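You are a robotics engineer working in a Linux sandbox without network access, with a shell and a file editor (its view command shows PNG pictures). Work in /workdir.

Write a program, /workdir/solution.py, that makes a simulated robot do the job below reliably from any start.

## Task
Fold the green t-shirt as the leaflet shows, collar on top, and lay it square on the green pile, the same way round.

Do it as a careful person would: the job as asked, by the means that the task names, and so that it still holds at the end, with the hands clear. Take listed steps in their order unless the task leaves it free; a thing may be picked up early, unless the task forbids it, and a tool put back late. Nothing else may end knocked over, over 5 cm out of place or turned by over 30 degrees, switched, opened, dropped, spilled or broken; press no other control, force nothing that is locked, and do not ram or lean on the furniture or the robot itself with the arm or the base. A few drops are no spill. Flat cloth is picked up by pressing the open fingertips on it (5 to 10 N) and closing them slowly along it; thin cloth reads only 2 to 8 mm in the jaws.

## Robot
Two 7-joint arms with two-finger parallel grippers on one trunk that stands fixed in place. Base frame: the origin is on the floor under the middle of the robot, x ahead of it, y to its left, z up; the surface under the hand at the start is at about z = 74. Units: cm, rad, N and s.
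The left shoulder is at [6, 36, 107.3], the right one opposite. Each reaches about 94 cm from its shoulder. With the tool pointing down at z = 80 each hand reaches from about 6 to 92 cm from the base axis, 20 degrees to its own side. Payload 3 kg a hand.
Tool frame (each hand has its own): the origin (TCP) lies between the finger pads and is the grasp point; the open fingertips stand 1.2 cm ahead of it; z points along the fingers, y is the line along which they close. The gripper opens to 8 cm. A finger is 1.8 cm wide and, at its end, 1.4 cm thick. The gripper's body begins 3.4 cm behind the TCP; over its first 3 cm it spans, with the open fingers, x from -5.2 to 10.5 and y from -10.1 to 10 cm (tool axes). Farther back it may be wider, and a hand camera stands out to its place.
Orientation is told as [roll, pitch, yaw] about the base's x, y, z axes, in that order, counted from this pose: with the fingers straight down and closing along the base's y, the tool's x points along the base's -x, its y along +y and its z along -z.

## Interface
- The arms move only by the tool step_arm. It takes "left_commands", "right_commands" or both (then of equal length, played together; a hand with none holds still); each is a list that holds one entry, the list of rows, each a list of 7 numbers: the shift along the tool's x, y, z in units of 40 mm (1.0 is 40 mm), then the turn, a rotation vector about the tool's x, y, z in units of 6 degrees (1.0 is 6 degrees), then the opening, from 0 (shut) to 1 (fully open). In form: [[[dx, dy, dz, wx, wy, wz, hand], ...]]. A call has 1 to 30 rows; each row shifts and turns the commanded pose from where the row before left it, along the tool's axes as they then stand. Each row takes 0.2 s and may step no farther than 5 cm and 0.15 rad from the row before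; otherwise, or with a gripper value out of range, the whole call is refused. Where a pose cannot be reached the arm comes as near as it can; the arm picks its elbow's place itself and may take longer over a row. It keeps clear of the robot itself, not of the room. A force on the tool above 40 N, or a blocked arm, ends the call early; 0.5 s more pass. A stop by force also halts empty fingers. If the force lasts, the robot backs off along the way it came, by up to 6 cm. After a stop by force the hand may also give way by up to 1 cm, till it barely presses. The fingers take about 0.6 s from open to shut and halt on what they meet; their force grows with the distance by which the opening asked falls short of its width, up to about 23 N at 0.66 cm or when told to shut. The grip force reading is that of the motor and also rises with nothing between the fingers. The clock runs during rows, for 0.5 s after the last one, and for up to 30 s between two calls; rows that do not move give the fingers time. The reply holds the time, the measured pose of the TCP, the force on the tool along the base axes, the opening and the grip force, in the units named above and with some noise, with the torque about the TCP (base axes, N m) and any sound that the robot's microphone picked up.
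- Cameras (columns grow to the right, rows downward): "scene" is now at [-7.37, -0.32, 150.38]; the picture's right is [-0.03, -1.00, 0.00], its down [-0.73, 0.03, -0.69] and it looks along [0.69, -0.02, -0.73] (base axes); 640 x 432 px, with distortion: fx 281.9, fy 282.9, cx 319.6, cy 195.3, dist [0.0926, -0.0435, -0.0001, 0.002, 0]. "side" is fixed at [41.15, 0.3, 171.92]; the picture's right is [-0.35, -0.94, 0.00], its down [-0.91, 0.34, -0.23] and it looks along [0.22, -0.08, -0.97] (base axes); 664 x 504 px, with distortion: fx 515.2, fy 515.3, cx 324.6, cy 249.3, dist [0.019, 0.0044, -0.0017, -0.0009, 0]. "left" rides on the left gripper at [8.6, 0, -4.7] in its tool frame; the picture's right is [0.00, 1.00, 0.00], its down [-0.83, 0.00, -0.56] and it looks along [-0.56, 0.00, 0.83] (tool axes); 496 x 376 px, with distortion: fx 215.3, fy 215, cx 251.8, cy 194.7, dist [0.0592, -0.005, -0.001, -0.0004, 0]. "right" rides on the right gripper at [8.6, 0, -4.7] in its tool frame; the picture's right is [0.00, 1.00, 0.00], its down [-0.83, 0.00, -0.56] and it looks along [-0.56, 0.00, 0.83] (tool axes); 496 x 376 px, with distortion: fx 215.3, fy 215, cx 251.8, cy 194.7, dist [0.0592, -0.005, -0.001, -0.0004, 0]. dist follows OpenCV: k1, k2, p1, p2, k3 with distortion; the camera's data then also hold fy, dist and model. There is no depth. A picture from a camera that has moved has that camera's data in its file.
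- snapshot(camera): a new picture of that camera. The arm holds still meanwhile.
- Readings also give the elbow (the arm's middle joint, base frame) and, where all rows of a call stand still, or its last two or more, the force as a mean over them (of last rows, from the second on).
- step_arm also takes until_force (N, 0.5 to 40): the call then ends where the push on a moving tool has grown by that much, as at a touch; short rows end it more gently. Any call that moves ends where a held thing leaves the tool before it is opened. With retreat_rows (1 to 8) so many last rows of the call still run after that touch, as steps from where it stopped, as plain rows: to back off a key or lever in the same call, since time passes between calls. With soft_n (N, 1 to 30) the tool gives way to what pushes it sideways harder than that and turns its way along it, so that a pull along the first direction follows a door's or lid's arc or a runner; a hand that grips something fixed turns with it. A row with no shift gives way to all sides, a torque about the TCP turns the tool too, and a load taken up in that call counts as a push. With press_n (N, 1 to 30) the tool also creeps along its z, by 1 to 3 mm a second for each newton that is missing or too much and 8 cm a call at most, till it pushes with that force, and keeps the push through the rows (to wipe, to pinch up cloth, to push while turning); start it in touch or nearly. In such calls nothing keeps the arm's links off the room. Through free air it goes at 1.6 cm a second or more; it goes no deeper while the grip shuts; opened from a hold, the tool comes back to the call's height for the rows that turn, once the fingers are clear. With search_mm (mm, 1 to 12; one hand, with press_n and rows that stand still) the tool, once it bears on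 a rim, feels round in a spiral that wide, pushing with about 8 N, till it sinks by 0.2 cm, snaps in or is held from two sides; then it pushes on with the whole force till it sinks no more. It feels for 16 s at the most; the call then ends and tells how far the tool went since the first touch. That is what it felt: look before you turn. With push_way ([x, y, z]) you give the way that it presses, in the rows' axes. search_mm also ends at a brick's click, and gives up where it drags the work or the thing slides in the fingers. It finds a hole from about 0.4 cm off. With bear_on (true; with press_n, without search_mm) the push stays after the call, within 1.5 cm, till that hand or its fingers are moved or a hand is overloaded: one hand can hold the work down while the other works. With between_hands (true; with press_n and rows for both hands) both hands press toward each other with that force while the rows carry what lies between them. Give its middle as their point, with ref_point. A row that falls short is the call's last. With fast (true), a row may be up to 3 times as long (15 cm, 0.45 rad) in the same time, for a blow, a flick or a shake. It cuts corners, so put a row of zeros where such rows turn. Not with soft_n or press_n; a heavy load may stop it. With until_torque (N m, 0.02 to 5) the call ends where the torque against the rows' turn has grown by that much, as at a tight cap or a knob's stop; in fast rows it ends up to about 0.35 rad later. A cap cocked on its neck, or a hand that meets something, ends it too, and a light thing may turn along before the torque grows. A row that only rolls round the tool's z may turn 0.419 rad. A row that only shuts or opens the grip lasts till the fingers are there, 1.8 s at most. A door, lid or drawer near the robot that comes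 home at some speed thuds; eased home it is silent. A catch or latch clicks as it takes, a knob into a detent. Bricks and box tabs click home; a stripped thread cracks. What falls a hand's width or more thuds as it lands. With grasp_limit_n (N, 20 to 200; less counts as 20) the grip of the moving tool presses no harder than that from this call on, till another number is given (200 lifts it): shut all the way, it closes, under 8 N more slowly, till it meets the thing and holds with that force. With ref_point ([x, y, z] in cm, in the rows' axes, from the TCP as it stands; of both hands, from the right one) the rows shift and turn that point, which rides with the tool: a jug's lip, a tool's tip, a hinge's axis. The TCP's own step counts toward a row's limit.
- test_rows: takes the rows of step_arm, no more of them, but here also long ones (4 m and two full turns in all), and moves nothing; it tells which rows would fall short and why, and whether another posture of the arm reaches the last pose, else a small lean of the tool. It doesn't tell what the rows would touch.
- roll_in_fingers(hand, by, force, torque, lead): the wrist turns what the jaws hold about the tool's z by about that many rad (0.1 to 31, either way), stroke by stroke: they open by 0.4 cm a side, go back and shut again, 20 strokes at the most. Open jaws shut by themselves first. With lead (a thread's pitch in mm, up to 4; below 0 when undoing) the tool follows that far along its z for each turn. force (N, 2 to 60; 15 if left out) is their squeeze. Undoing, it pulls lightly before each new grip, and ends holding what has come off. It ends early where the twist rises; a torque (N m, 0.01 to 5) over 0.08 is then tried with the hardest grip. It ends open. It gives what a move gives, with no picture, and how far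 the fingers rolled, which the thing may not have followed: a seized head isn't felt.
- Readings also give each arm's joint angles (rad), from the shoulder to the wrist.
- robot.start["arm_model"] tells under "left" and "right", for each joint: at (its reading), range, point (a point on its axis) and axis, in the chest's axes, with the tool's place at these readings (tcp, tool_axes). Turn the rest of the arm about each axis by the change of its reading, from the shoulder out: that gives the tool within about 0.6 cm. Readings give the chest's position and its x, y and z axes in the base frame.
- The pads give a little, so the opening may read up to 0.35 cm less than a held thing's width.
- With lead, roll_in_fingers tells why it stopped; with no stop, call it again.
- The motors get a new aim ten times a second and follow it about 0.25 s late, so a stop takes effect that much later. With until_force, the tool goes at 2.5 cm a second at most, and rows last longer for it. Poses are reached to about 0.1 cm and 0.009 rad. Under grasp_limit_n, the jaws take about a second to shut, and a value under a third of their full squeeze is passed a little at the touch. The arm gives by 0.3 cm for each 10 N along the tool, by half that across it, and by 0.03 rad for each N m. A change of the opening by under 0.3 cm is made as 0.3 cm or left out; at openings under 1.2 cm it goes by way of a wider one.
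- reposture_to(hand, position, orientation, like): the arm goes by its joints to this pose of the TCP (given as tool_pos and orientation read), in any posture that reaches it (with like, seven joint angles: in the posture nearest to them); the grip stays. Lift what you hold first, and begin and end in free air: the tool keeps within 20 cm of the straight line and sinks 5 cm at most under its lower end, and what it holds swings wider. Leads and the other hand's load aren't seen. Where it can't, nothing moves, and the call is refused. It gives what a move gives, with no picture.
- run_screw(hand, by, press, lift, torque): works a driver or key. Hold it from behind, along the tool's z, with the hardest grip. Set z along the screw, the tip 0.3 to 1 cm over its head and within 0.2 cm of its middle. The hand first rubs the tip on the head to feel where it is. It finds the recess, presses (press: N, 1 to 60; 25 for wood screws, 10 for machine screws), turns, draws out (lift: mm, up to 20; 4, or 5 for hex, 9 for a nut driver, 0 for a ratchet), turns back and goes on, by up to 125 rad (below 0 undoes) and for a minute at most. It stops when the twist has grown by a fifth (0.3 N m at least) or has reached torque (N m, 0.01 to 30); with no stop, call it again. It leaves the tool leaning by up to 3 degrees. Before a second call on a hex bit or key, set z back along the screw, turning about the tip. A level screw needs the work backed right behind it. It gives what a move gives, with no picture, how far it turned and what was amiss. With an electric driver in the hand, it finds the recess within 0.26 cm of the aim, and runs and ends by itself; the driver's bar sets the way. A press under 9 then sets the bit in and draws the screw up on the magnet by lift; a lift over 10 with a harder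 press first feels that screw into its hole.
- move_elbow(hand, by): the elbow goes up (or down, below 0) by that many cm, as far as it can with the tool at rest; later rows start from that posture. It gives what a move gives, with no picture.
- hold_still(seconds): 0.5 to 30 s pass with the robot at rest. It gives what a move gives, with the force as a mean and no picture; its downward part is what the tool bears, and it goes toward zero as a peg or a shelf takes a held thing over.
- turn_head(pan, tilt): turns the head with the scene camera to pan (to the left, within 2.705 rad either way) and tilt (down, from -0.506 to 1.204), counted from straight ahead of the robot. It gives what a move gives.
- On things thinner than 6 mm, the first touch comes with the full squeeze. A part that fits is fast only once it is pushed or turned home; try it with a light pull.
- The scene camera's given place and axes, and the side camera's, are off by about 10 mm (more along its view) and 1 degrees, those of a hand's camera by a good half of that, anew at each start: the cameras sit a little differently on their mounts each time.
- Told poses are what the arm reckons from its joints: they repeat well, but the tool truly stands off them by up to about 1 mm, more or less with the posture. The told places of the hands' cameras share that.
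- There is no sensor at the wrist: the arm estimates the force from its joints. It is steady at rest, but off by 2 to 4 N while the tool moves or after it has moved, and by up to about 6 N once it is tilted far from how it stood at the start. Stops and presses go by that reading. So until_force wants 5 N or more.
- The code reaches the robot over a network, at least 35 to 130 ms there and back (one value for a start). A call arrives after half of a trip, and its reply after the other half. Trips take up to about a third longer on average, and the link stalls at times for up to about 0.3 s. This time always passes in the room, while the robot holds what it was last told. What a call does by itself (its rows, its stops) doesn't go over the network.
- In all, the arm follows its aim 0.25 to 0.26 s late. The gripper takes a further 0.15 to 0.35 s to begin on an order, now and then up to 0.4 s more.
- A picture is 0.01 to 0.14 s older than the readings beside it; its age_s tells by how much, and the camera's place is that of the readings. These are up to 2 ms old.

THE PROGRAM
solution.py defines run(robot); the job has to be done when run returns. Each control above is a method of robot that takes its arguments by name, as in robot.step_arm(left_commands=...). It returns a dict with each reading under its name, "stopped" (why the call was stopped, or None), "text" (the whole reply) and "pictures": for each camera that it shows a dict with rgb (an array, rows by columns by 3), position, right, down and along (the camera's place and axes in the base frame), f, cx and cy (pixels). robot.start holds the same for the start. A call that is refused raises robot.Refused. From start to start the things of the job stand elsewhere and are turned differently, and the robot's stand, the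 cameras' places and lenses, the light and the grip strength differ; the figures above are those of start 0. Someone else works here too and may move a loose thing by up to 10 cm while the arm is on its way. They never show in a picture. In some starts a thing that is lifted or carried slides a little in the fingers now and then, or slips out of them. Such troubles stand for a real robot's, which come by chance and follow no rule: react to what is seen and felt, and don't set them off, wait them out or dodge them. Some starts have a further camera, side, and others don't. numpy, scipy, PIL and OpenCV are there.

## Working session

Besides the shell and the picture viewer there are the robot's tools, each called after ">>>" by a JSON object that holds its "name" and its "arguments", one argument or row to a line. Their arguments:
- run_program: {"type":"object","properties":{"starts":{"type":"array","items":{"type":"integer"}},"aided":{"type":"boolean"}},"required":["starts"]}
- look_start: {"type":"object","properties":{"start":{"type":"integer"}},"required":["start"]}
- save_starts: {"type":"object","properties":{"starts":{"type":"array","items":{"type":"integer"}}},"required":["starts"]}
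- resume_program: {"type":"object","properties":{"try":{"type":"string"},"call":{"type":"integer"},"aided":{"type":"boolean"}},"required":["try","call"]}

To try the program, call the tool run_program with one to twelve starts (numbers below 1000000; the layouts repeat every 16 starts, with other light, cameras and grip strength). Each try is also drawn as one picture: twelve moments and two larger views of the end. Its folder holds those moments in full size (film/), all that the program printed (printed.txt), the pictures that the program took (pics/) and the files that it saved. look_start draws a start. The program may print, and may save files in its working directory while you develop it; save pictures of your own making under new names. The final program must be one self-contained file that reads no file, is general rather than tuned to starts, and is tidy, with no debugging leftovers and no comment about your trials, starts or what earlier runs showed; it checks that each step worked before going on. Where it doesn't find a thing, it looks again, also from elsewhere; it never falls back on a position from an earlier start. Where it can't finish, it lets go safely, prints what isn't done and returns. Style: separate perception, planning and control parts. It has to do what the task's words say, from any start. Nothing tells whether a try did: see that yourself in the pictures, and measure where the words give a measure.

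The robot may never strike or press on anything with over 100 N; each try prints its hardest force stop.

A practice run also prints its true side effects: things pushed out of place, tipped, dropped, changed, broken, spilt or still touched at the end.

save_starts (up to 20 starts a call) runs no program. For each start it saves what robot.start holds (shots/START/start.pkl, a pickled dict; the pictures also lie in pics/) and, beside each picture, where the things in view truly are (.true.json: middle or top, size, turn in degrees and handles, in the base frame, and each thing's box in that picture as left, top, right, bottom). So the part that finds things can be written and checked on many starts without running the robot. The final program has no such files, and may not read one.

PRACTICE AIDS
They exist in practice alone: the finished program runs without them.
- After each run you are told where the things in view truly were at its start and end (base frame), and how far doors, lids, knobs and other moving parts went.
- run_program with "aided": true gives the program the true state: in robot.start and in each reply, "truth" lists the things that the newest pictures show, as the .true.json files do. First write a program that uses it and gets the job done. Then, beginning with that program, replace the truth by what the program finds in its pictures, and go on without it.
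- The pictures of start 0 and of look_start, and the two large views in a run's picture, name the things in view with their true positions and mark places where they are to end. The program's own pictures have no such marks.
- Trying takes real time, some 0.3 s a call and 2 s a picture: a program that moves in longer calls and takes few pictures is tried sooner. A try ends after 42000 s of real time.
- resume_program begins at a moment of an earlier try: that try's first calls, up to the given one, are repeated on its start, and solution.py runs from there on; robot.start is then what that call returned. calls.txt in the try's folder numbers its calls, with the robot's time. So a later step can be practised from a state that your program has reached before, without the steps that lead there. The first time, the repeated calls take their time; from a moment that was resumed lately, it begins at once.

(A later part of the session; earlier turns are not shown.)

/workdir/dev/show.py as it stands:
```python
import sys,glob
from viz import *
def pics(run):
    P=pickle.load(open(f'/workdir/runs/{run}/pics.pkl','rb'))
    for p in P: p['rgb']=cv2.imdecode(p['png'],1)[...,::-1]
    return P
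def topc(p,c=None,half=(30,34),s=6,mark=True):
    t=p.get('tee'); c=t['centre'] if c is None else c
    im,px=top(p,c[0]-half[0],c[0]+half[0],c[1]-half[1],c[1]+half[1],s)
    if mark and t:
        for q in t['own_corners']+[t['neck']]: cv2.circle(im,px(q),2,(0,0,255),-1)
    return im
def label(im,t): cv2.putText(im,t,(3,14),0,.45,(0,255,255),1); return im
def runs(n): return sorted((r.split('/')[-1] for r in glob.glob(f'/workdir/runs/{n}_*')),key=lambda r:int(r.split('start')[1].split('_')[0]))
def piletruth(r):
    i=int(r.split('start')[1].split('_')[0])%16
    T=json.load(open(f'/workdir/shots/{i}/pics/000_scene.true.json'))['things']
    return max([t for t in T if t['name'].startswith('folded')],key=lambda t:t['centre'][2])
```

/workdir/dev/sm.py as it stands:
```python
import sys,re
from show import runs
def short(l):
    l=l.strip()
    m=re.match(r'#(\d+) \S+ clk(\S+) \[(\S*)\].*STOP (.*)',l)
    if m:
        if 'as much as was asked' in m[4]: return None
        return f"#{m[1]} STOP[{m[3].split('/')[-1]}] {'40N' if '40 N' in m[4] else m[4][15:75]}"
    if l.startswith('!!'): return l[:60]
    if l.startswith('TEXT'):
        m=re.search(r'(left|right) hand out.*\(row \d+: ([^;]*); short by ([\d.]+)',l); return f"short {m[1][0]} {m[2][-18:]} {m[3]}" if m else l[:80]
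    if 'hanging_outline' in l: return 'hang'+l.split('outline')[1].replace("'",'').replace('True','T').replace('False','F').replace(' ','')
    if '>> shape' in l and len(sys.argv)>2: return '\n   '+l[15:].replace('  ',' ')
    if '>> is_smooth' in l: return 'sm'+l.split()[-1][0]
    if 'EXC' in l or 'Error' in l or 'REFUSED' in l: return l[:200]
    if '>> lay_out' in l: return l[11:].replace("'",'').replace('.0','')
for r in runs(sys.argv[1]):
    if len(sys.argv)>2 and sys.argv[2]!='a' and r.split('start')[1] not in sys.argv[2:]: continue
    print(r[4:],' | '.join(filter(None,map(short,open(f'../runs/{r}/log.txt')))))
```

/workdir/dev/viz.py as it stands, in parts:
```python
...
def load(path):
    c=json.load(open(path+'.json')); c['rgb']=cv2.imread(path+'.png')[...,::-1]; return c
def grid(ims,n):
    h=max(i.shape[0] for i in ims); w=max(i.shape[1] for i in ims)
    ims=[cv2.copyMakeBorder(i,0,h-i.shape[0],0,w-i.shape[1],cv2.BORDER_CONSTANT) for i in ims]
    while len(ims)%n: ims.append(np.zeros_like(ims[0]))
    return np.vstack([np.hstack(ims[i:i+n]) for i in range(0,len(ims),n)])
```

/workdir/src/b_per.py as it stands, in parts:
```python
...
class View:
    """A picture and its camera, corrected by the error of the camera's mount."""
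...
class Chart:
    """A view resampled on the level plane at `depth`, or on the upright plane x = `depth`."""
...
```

>>> {"name": "run_program", "arguments": {
  "starts": [0,1,3,4,10,11,12,13,14,15,17,19],
  "aided": true
}}

```text
start 0: the program ran to its end; ended at 201 s after 110 calls; force stops 0; side effects: none; picture: runs/021_start0/film.png
truly, at the start (base frame, cm): green t-shirt middle [60.9, -0.6, 76.8], its own corners (two of the hem, then the upper outer ends) [[58.2, -6.6, 74.2], [67.3, -5.0, 74.2], [70.4, -2.3, 74.1], [52.1, -3.9, 74.1]], the middle of its top edge [64.2, 9.0, 74.2], 20% lying open; folded green t-shirt middle [48.6, -24.8, 77.1], turned -64.0 degrees; folded green t-shirt middle [49.8, -25.3, 75.0], turned -67.0 degrees
truly, at the end (base frame, cm): green t-shirt middle [47.3, -25.5, 79.6], its own corners (two of the hem, then the upper outer ends) [[52.8, -16.5, 78.8], [59.0, -26.7, 79.2], [48.6, -27.0, 79.4], [47.7, -25.4, 79.0]], the middle of its top edge [58.5, -22.5, 78.3], 29% lying open; folded green t-shirt middle [48.6, -24.8, 77.1], turned -64.0 degrees; folded green t-shirt middle [49.8, -25.3, 75.0], turned -67.0 degrees

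start 1: the program ran to its end; ended at 440 s after 238 calls; force stops 0; side effects: none; picture: runs/021_start1/film.png
truly, at the start (base frame, cm): green t-shirt middle [70.0, 15.3, 76.8], its own corners (two of the hem, then the upper outer ends) [[70.2, 8.8, 74.2], [77.7, 14.1, 74.2], [79.3, 17.9, 74.1], [63.5, 8.6, 74.1]], the middle of its top edge [68.9, 25.5, 74.2], 21% lying open; folded green t-shirt middle [66.6, -20.5, 77.1], turned -93.0 degrees; folded green t-shirt middle [67.6, -21.7, 75.0], turned -95.0 degrees
truly, at the end (base frame, cm): green t-shirt middle [64.8, -19.9, 79.5], its own corners (two of the hem, then the upper outer ends) [[72.9, -13.0, 78.8], [73.4, -25.3, 79.2], [66.7, -18.5, 80.4], [71.4, -13.6, 79.9]], the middle of its top edge [76.7, -20.4, 78.3], 30% lying open; folded green t-shirt middle [66.3, -20.4, 77.1], turned -89.0 degrees; folded green t-shirt middle [66.9, -21.2, 75.0], turned -91.0 degrees

start 3: the program ran to its end; ended at 327 s after 180 calls; force stops 0; side effects: none; picture: runs/021_start3/film.png
truly, at the start (base frame, cm): green t-shirt middle [68.4, 25.9, 76.8], its own corners (two of the hem, then the upper outer ends) [[64.9, 20.3, 74.2], [74.1, 20.6, 74.2], [77.6, 22.7, 74.1], [59.3, 24.0, 74.1]], the middle of its top edge [73.2, 34.8, 74.2], 21% lying open; folded green t-shirt middle [59.6, -4.9, 77.1], turned -107.0 degrees; folded green t-shirt middle [60.2, -5.9, 75.0], turned -110.0 degrees; t-shirt leaflet middle [91.8, 11.0, 87.3], turned -80.0 degrees
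truly, at the end (base frame, cm): green t-shirt middle [58.5, -4.6, 79.5], its own corners (two of the hem, then the upper outer ends) [[68.1, -2.2, 78.6], [64.2, -13.8, 79.3], [64.0, -5.2, 80.5], [65.8, -2.8, 79.0]], the middle of its top edge [68.9, -9.4, 78.3], 29% lying open; folded green t-shirt middle [59.7, -5.2, 77.1], turned -109.0 degrees; folded green t-shirt middle [60.9, -5.8, 75.0], turned -109.0 degrees

start 4: the program ran to its end; ended at 229 s after 132 calls; force stops 0; side effects: spare tee on the floor; picture: runs/021_start4/film.png
truly, at the start (base frame, cm): green t-shirt middle [59.9, 23.0, 76.8], its own corners (two of the hem, then the upper outer ends) [[59.0, 16.5, 74.2], [67.3, 20.5, 74.2], [69.5, 23.9, 74.1], [52.4, 17.5, 74.1]], the middle of its top edge [60.6, 33.1, 74.2], 20% lying open; folded green t-shirt middle [47.4, -2.2, 77.1], turned -108.0 degrees; folded green t-shirt middle [48.0, -3.2, 75.0], turned -110.0 degrees
truly, at the end (base frame, cm): green t-shirt middle [32.1, 2.7, 1.9], its own corners (two of the hem, then the upper outer ends) [[27.3, 15.3, 0.7], [34.8, -7.7, 0.2], [35.7, -4.8, 0.6], [29.5, 9.0, 0.6]], the middle of its top edge [46.1, 3.0, 1.0], 29% lying open; folded green t-shirt middle [46.7, -1.8, 77.1], turned -113.0 degrees; folded green t-shirt middle [47.6, -2.3, 75.0], turned -113.0 degrees

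start 10: the program ran to its end; ended at 230 s after 122 calls; force stops 0; side effects: none; picture: runs/021_start10/film.png
truly, at the start (base frame, cm): green t-shirt middle [68.8, 15.4, 76.8], its own corners (two of the hem, then the upper outer ends) [[68.1, 8.9, 74.2], [76.3, 13.1, 74.2], [78.4, 16.5, 74.1], [61.4, 9.7, 74.1]], the middle of its top edge [69.3, 25.5, 74.2], 20% lying open; folded green t-shirt middle [53.8, -17.2, 77.1], turned -75.0 degrees; folded green t-shirt middle [55.1, -17.0, 75.0], turned -78.0 degrees
truly, at the end (base frame, cm): green t-shirt middle [52.4, -17.0, 79.5], its own corners (two of the hem, then the upper outer ends) [[59.7, -11.0, 79.4], [63.7, -20.0, 79.2], [54.9, -12.2, 80.9], [57.7, -18.3, 79.5]], the middle of its top edge [62.9, -14.5, 78.3], 28% lying open; folded green t-shirt middle [54.0, -17.2, 77.1], turned -77.0 degrees; folded green t-shirt middle [55.4, -16.3, 75.0], turned -77.0 degrees

start 11: the program ran to its end; ended at 245 s after 133 calls; force stops 0; side effects: none; picture: runs/021_start11/film.png
truly, at the start (base frame, cm): green t-shirt middle [42.3, 25.7, 76.8], its own corners (two of the hem, then the upper outer ends) [[39.9, 19.6, 74.2], [48.9, 21.6, 74.2], [51.9, 24.3, 74.1], [33.7, 22.1, 74.1]], the middle of its top edge [45.3, 35.4, 74.2], 20% lying open; folded green t-shirt middle [36.9, -5.8, 77.1], turned -106.0 degrees; folded green t-shirt middle [37.6, -6.9, 75.0], turned -109.0 degrees; t-shirt leaflet middle [74.8, 20.5, 87.3], turned -81.0 degrees
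truly, at the end (base frame, cm): green t-shirt middle [35.6, -6.4, 79.4], its own corners (two of the hem, then the upper outer ends) [[47.3, -2.6, 78.5], [41.2, -16.8, 78.7], [36.3, -13.5, 79.7], [40.9, -1.7, 79.2]], the middle of its top edge [46.4, -11.3, 78.3], 30% lying open; folded green t-shirt middle [36.6, -7.0, 77.1], turned -111.0 degrees; folded green t-shirt middle [36.7, -6.9, 75.0], turned -111.0 degrees

start 12: the program ran to its end; ended at 194 s after 109 calls; force stops 0; side effects: none; picture: runs/021_start12/film.png
truly, at the start (base frame, cm): green t-shirt middle [59.8, -1.0, 76.8], its own corners (two of the hem, then the upper outer ends) [[58.3, -7.4, 74.2], [66.9, -4.2, 74.2], [69.5, -1.0, 74.1], [51.8, -5.8, 74.1]], the middle of its top edge [61.4, 9.0, 74.2], 21% lying open; folded green t-shirt middle [52.3, -27.9, 77.1], turned -73.0 degrees; folded green t-shirt middle [53.7, -27.8, 75.0], turned -76.0 degrees; t-shirt leaflet middle [86.7, 3.7, 87.3], turned -79.0 degrees
truly, at the end (base frame, cm): green t-shirt middle [51.0, -28.2, 79.5], its own corners (two of the hem, then the upper outer ends) [[55.9, -19.5, 78.6], [61.3, -31.3, 78.5], [57.7, -28.5, 79.4], [57.0, -30.6, 79.5]], the middle of its top edge [62.7, -26.0, 78.3], 28% lying open; folded green t-shirt middle [52.3, -27.9, 77.1], turned -73.0 degrees; folded green t-shirt middle [53.7, -27.8, 75.0], turned -76.0 degrees

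start 13: the program ran to its end; ended at 414 s after 237 calls; force stops 1, the hardest at 40 N; side effects: none; picture: runs/021_start13/film.png
truly, at the start (base frame, cm): green t-shirt middle [46.5, -10.2, 76.8], its own corners (two of the hem, then the upper outer ends) [[46.8, -16.7, 74.2], [54.2, -11.2, 74.2], [55.8, -7.5, 74.1], [40.1, -17.0, 74.1]], the middle of its top edge [45.3, -0.1, 74.2], 20% lying open; t-shirt leaflet middle [71.8, -23.1, 87.3], turned -92.0 degrees; folded green t-shirt middle [42.4, -44.5, 77.1], turned -89.0 degrees; folded green t-shirt middle [43.5, -45.3, 75.0], turned -92.0 degrees
truly, at the end (base frame, cm): green t-shirt middle [40.1, -44.3, 79.7], its own corners (two of the hem, then the upper outer ends) [[46.0, -38.9, 78.4], [50.0, -49.1, 78.7], [43.5, -49.5, 79.1], [44.6, -44.8, 79.2]], the middle of its top edge [51.9, -43.4, 78.3], 28% lying open; folded green t-shirt middle [42.2, -44.2, 77.1], turned -85.0 degrees; folded green t-shirt middle [43.6, -44.1, 75.0], turned -87.0 degrees

start 14: the program ran to its end; ended at 224 s after 121 calls; force stops 0; side effects: none; picture: runs/021_start14/film.png
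truly, at the start (base frame, cm): green t-shirt middle [65.9, 28.3, 76.8], its own corners (two of the hem, then the upper outer ends) [[64.9, 21.8, 74.2], [73.2, 25.7, 74.2], [75.5, 29.1, 74.1], [58.3, 22.9, 74.1]], the middle of its top edge [66.7, 38.4, 74.2], 21% lying open; folded green t-shirt middle [59.5, -1.1, 77.1], turned -57.0 degrees; folded green t-shirt middle [60.7, -1.5, 75.0], turned -59.0 degrees
truly, at the end (base frame, cm): green t-shirt middle [58.3, -2.2, 79.5], its own corners (two of the hem, then the upper outer ends) [[63.0, 9.7, 78.9], [69.9, -0.9, 79.1], [63.3, 0.3, 78.8], [61.0, -2.9, 78.6]], the middle of its top edge [67.0, 3.9, 78.7], 27% lying open; folded green t-shirt middle [59.6, -1.8, 77.1], turned -56.0 degrees; folded green t-shirt middle [60.6, -1.3, 75.0], turned -56.0 degrees

start 15: the program ran to its end; ended at 234 s after 133 calls; force stops 0; side effects: none; picture: runs/021_start15/film.png
truly, at the start (base frame, cm): green t-shirt middle [59.3, -17.2, 76.8], its own corners (two of the hem, then the upper outer ends) [[56.7, -23.2, 74.2], [65.7, -21.6, 74.2], [68.8, -19.0, 74.1], [50.6, -20.4, 74.1]], the middle of its top edge [62.8, -7.6, 74.2], 20% lying open; folded green t-shirt middle [53.7, -43.9, 77.1], turned -108.0 degrees; folded green t-shirt middle [54.3, -44.9, 75.0], turned -110.0 degrees
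truly, at the end (base frame, cm): green t-shirt middle [52.2, -43.4, 79.5], its own corners (two of the hem, then the upper outer ends) [[58.8, -37.6, 78.7], [57.3, -53.2, 78.4], [55.7, -47.5, 78.8], [56.8, -41.1, 78.8]], the middle of its top edge [64.3, -48.1, 77.8], 31% lying open; folded green t-shirt middle [53.4, -42.9, 77.1], turned -103.0 degrees; folded green t-shirt middle [53.8, -44.2, 75.0], turned -105.0 degrees

start 17: the program ran to its end; ended at 242 s after 135 calls; force stops 0; side effects: none; picture: runs/021_start17/film.png
truly, at the start (base frame, cm): green t-shirt middle [70.0, 15.3, 76.8], its own corners (two of the hem, then the upper outer ends) [[70.2, 8.8, 74.2], [77.7, 14.1, 74.2], [79.3, 17.9, 74.1], [63.5, 8.6, 74.1]], the middle of its top edge [68.9, 25.5, 74.2], 21% lying open; folded green t-shirt middle [66.6, -20.5, 77.1], turned -93.0 degrees; folded green t-shirt middle [67.6, -21.7, 75.0], turned -95.0 degrees; t-shirt leaflet middle [97.0, 9.4, 87.3], turned -91.0 degrees
truly, at the end (base frame, cm): green t-shirt middle [64.8, -20.5, 79.6], its own corners (two of the hem, then the upper outer ends) [[73.7, -14.4, 79.3], [73.4, -27.9, 79.1], [69.5, -17.6, 80.3], [68.4, -22.3, 79.7]], the middle of its top edge [75.6, -21.8, 78.3], 27% lying open; folded green t-shirt middle [66.2, -20.4, 77.1], turned -89.0 degrees; folded green t-shirt middle [66.9, -21.2, 75.0], turned -92.0 degrees

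start 19: the program ran to its end; ended at 375 s after 208 calls; force stops 0; side effects: none; picture: runs/021_start19/film.png
truly, at the start (base frame, cm): green t-shirt middle [68.4, 25.9, 76.8], its own corners (two of the hem, then the upper outer ends) [[64.9, 20.3, 74.2], [74.1, 20.6, 74.2], [77.6, 22.7, 74.1], [59.3, 24.0, 74.1]], the middle of its top edge [73.2, 34.8, 74.2], 21% lying open; folded green t-shirt middle [59.6, -4.9, 77.1], turned -107.0 degrees; folded green t-shirt middle [60.2, -5.9, 75.0], turned -110.0 degrees; t-shirt leaflet middle [91.8, 11.0, 87.3], turned -80.0 degrees
truly, at the end (base frame, cm): green t-shirt middle [57.4, -4.7, 79.5], its own corners (two of the hem, then the upper outer ends) [[67.4, -0.7, 78.9], [63.5, -13.3, 78.8], [61.8, -11.7, 79.5], [62.1, -7.4, 79.3]], the middle of its top edge [68.0, -10.6, 78.3], 31% lying open; folded green t-shirt middle [58.2, -5.1, 77.1], turned -113.0 degrees; folded green t-shirt middle [59.3, -5.4, 75.0], turned -112.0 degrees
```

```bash
cd /workdir/dev; python3 sm.py 021 | cut -c1-600; python3 ev.py 021 | grep -v check_stack | cut -c1-150; python3 fs.py 021 4 >/dev/null
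```

```text
start0 [[69, 10], [48.5, -24.8]] | hang(T,32,l) | smT
start1 [[73, 10], [64.7, -20.3]] | hang(F,32,l) | hang(F,42,l) | hang(F,31,r) | hang(F,41,l) | hang(F,31,r) | hang(T,33,l) | hang(F,32,r) | hang(T,33,r) | smT
start3 [[73, 8], [50.8, -31.5]] | #56 STOP[stretch] 18 (right hand): the held thing left the tool; the commanded | !! TROUBLE the cloth is not between the fingers | hang(F,34,r) | hang(F,30,r) | hang(T,31,r) | smT
start4 [[62, 2], [45.6, -33.3]] | hang(T,35,r) | smT | !! TROUBLE the shirt is not to be seen | !! TROUBLE the shirt is not to be seen | !! TROUBLE the shirt is not to be seen | !! TROUBLE the shirt is not to be seen | !! TROUBLE the shirt is not to be seen | !! TROUBLE the shirt is not to be seen
start10 [[72, 8], [56.2, -26.7]] | hang(T,34,l) | smT
start11 [[59, 0], [45.6, -33.3]] | hang(T,34,l) | smT
start12 [[66, 6], [52.4, -27.8]] | hang(T,33,l) | smT
start13 [[56, 0], [42.4, -40.6]] | hang(F,32,r) | hang(T,30,r) | #69 STOP[pinch] 40N | !! TROUBLE a move was cut short (stopped in row 4 (right han | hang(T,31,r) | hang(F,32,r) | hang(T,30,r) | smF | smT
start14 [[71, 10], [67.7, -24.5]] | hang(T,34,r) | smT
start15 [[70, 6], [54.7, -27.4]] | hang(T,36,l) | smF | smT
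start17 [[74, 10], [64.5, -20.4]] | hang(F,30,r) | hang(T,34,l) | smT
start19 [[73, 10], [57.7, -23.1]] | hang(F,19,r) | hang(F,42,l) | hang(F,35,r) | hang(T,34,l) | hang(T,32,r) | smT
start0   packet [19.6, 17.7, 19.2, 18.5] top 3.8
start0  corners [[-11.0, -8.7], [9.4, -10.0], [9.4, 8.0], [-10.4, 9.2]] top 3.3 neck [ 9.9 -2.3] hem [[7.4, 5.6], [8.5, -6.3]] pile moved [0. 0.] 0.0
start1   packet [16.0, 18.6, 18.7, 18.6] top 3.8
start1  corners [[-11.1, -9.2], [8.5, -10.1], [9.5, 9.4], [-10.5, 9.9]] top 3.3 neck [10.4 -0.2] hem [[6.7, 7.3], [7.0, -5.0]] pile moved [-0.3  0.1] 
start3   packet [16.2, 17.9, 17.2, 18.5] top 3.4
start3  corners [[-11.0, -8.3], [8.0, -10.3], [9.9, 8.8], [-10.6, 9.7]] top 3.6 neck [10.1 -1. ] hem [[7.0, 5.6], [7.1, -6.7]] pile moved [ 0.1 -0.3] 
start4   packet [19.8, 21.8, 18.6, 15.1] top -66.5
start10   packet [15.7, 21.1, 18.6, 19.6] top 3.6
start10  corners [[-10.5, -8.6], [8.8, -9.0], [7.5, 9.9], [-11.1, 9.0]] top 3.6 neck [9.3 0.6] hem [[6.9, 4.8], [8.8, -4.9]] pile moved [0.2 0. ] -2.0
start11   packet [17.4, 19.7, 18.8, 19.4] top 4.6
start11  corners [[-10.7, -8.2], [10.3, -8.6], [10.3, 8.2], [-9.8, 9.4]] top 3.5 neck [10.7 -0.5] hem [[8.4, 7.9], [7.8, -7.5]] pile moved [-0.3 -1.2]
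start12   packet [16.9, 20.1, 17.5, 19.8] top 3.3
start12  corners [[-10.6, -8.4], [9.8, -9.1], [9.7, 7.5], [-10.7, 8.5]] top 3.4 neck [10.5 -1.2] hem [[5.9, 7.0], [7.6, -5.9]] pile moved [0. 0.] 0.0
start13   packet [18.0, 20.4, 18.5, 18.7] top 5.1
start13  corners [[-11.2, -7.9], [8.7, -9.6], [9.2, 8.8], [-11.1, 9.6]] top 3.8 neck [ 9.7 -0. ] hem [[4.2, 4.9], [7.3, -5.6]] pile moved [-0.2  0.3] 
start14   packet [19.5, 15.8, 20.2, 18.5] top 3.9
start14  corners [[-10.4, -8.9], [8.3, -9.5], [8.2, 10.7], [-10.6, 8.7]] top 3.7 neck [9.3 0.6] hem [[9.2, 7.6], [9.0, -5.0]] pile moved [ 0.1 -0.7] 1
start15   packet [18.7, 20.0, 18.4, 18.0] top 5.2
start15  corners [[-10.5, -9.2], [9.9, -11.3], [11.6, 7.3], [-10.1, 8.6]] top 3.8 neck [11.8 -2.6] hem [[4.1, 6.4], [6.1, -9.2]] pile moved [-0.3  1. 
start17   packet [19.5, 15.9, 19.3, 17.7] top 4.0
start17  corners [[-10.6, -8.7], [10.1, -7.2], [6.9, 9.6], [-9.8, 9.5]] top 4.1 neck [ 9.4 -1.6] hem [[7.6, 5.9], [7.1, -7.6]] pile moved [-0.4  0.1] 
start19   packet [16.7, 18.5, 18.9, 18.1] top 3.5
start19  corners [[-10.5, -8.7], [10.5, -10.2], [10.1, 7.7], [-10.1, 9.2]] top 3.5 neck [11.2 -1.2] hem [[6.7, 7.6], [8.1, -5.5]] pile moved [-1.4 -0.
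```

View /tmp/a.png

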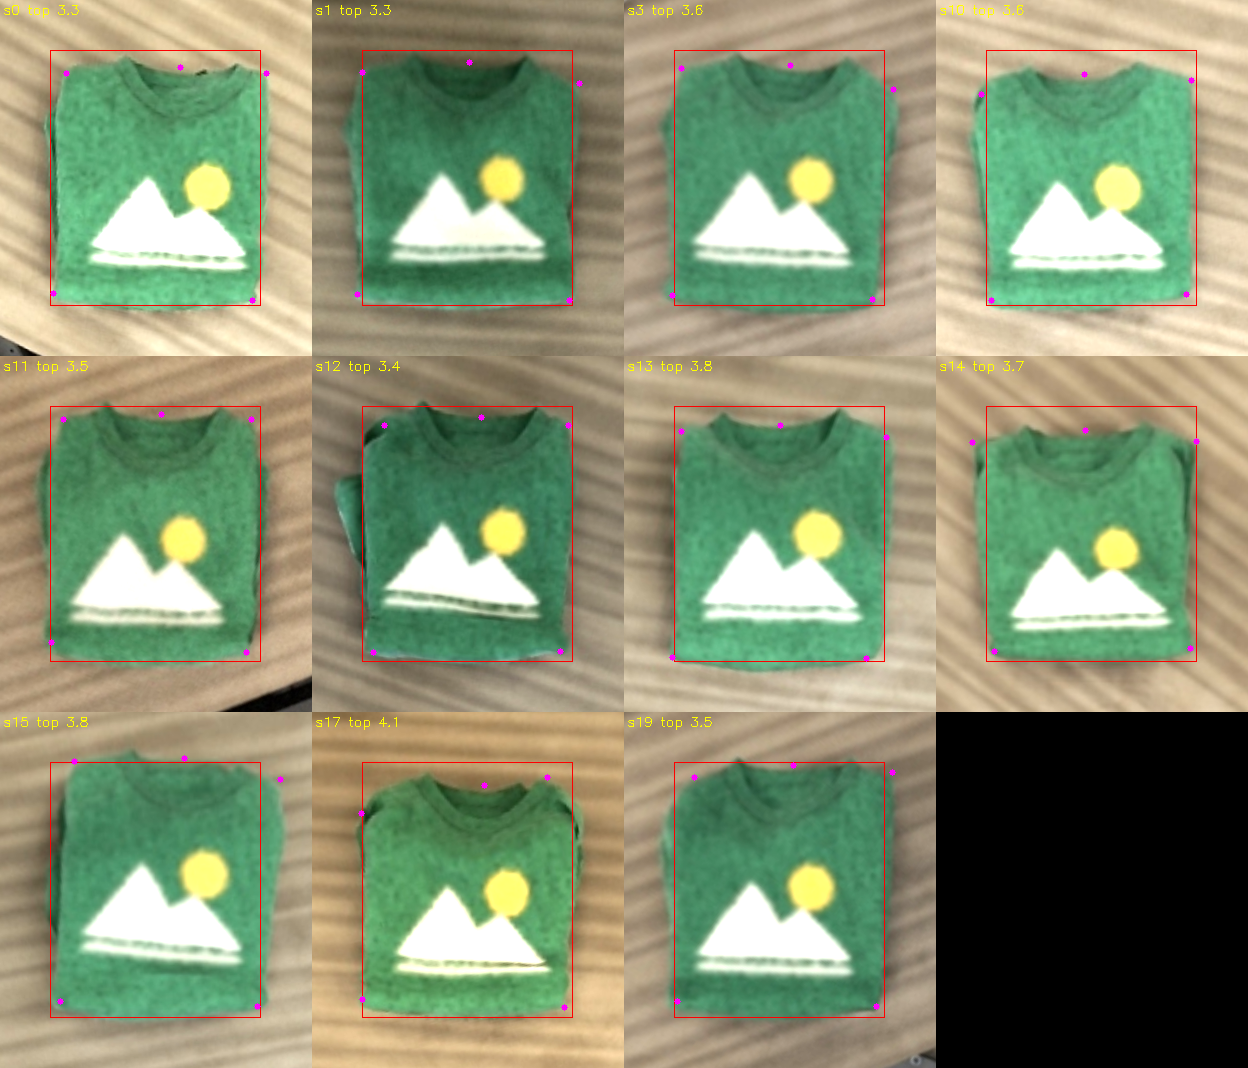

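```bash
cd /workdir/dev; cat > pk.py <<'EOF'
"""strip and packet in the strip's frame"""
import sys
from show import *
exec(''.join(open(f'../src/{f}.py').read() for f in('a_head','b_per','c_plan')))
ims=[]
for r in runs(sys.argv[1]):
    if len(sys.argv)>2 and r.split('start')[1] not in sys.argv[2].split(','): continue
    A=pics(r); fs=[p for p in A if p['tag'].endswith('fold_side/see_spread')][-1:]+[p for p in A if p['tag'].endswith('see_packet')][-1:]
    if len(fs)<2: continue
    C=np.array(fs[0]['tee']['own_corners']); c=C[:2,:2].mean(0)-[22,0]; row=[]
    for p,(a,b) in zip(fs,((-25,25),(-25,4))):
        t=p['tee']; cell=.15; H=13
        ch=Chart(View(p,p['cam'],p['mount']),c+(a,-H),c+(b,H),75.3,cell); im=ch.rgb[::-1,::-1,::-1]; im=np.ascontiguousarray(np.clip(im*150/np.median(ch.rgb[ch.green][:,1] if ch.green.any() else 150),0,255).astype(np.uint8))
        for j,q in enumerate(t['own_corners']+[t['neck']]): cv2.circle(im,(int((c[1]+H-q[1])/cell),int((c[0]+b-q[0])/cell)),3,(255,0,255) if j>1 else (0,0,255),-1)
        row.append(label(im[:,:173],f"s{r.split('start')[1]} top {t['top_z']-74:.1f}"))
    ims.append(np.vstack(row)[:526])
cv2.imwrite('/tmp/a.png',grid(ims,9))
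EOF
python3 pk.py 021 0,1,3,4,11,12,13,15,17
```

```text
(no output)
```

View /tmp/a.png

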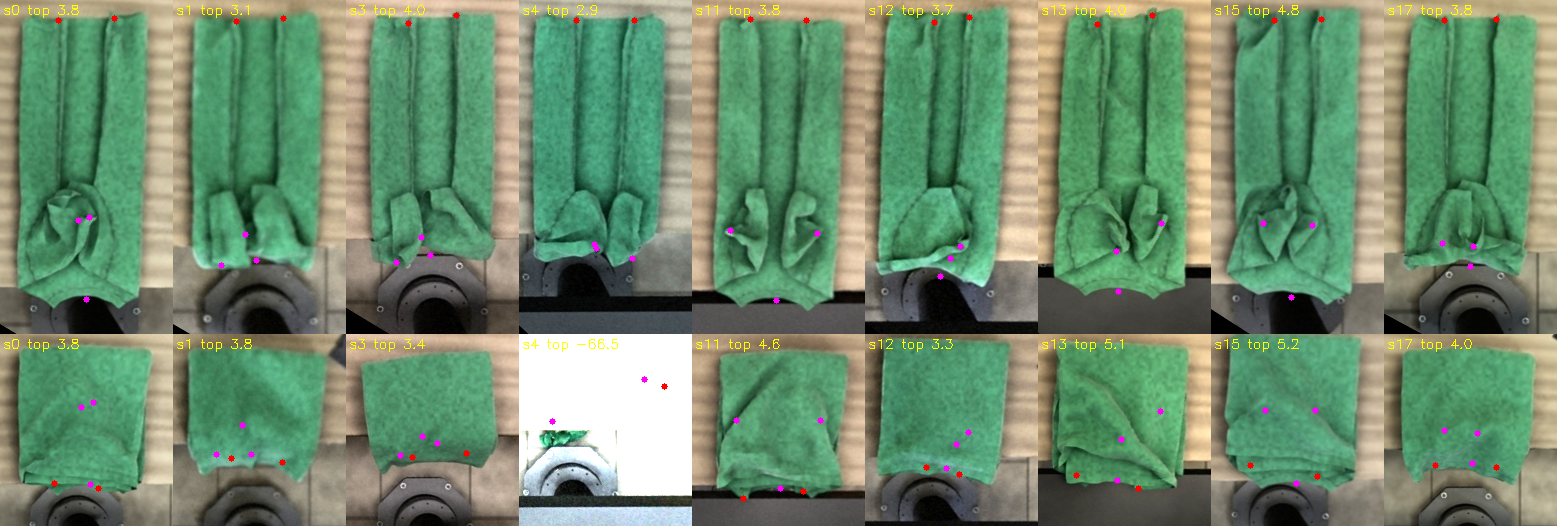

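```bash
cd /workdir/dev; grep -B6 -A1 "^#69 " ../runs/021_start13/log.txt | sed 's/ q\[[^]]*\]//g' | cut -c1-250; grep -B4 "left the tool" ../runs/021_start3/log.txt | sed 's/ q\[[^]]*\]//g' | cut -c1-190; python3 -c "
import pickle; d=pickle.load(open('../runs/021_start13/data.pkl','rb')); print(d['room'])"; python3 vp.py 021 1,19,13 'take_end|stretch|spread left' 10 .4 200
```

```text
#64 3109s clk101.6 [spread/hang_by_sleeves/let_go]  L[30.9,22.6,78.1] F[0.2,0.9,0.7] w3.02 R[30.9,-22.4,78.2] F[0.7,0.1,0.6] w2.99
#65 3134s clk102.8 [spread/hang_by_sleeves/let_go]  L[32.2,22.6,87.2] F[-0.1,0.9,0.2] w3.02 R[31.9,-22.4,87.2] F[0.4,-0.1,-0.5] w2.99
#66 3140s clk105.2 [spread/see_spread/fly]  L[33.2,2.5,109.0] F[0.7,-0.9,-0.4] w7.99 R[41.8,-54.1,107.9] F[-0.1,0.1,1.3] w7.99
#67 snap left [spread/see_spread] pic17
   >> shape Shape o[57.3  3.5] a4.9 w31.2 l29.4 sc0.16 sk-0.08 out[[28.6, 25.5], [25.4, -21.9]]
#68 3148s clk107.7 [spread/lay_from_hem/pinch]  L[54.7,17.4,77.9] F[-0.3,1.1,0.3] w3.2 R[56.4,-10.6,78.0] F[-1.2,0.2,0.7] w3.19
#69 3176s clk109.3 [spread/lay_from_hem/pinch]  L[54.8,17.4,75.5] F[-1.2,1.6,2.6] w3.2 R[56.5,-10.5,75.5] F[-1.1,0.1,3.1] w3.19 STOP stopped in row 4 (right hand): the force on the tool passed its limit at 40 N (the readings are from after the
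   !! TROUBLE a move was cut short (stopped in row 4 (right hand): the force on the tool passed its limit at 40 N (the readings are from after the stop); the commanded pose is now the measured one)
#52 1531s clk79.7 [spread/hang_by_sleeves/take_end/pinch_by_touch]  R[47.8,4.4,75.7] F[0.0,-0.1,4.1] w3.39 STOP stopped in row 7 (right hand): the force on the tool changed by as much as was
#53 1758s clk85.3 [spread/hang_by_sleeves/take_end/pinch_by_touch]  R[47.8,4.4,75.7] F[0.5,0.9,3.5] w0.62
#54 1807s clk86.4 [spread/hang_by_sleeves/take_end/pinch_by_touch]  R[47.8,4.4,80.6] F[0.2,0.7,0.0] w0.59
#55 1928s clk88.5 [spread/hang_by_sleeves/stretch]  L[51.9,22.1,118.9] F[-0.3,0.2,-0.9] w0.27 R[52.0,-6.0,118.9] F[1.1,1.6,0.0] w0.59
#56 2101s clk93.1 [spread/hang_by_sleeves/stretch]  L[52.0,31.0,118.9] F[-0.9,-0.6,-0.6] w0.27 R[52.1,-14.8,119.0] F[0.3,0.2,1.2] w0.0 STOP stopped in row 18 (right hand): the held thing lef
{'near_edge': 18.5, 'right_edge': -85.0, 'leaflet': {'origin': array([ 63.75, -23.5 ]), 'axis': array([ 0.99936285, -0.03569153])}, 'half_width': 21.01338858918285}
```

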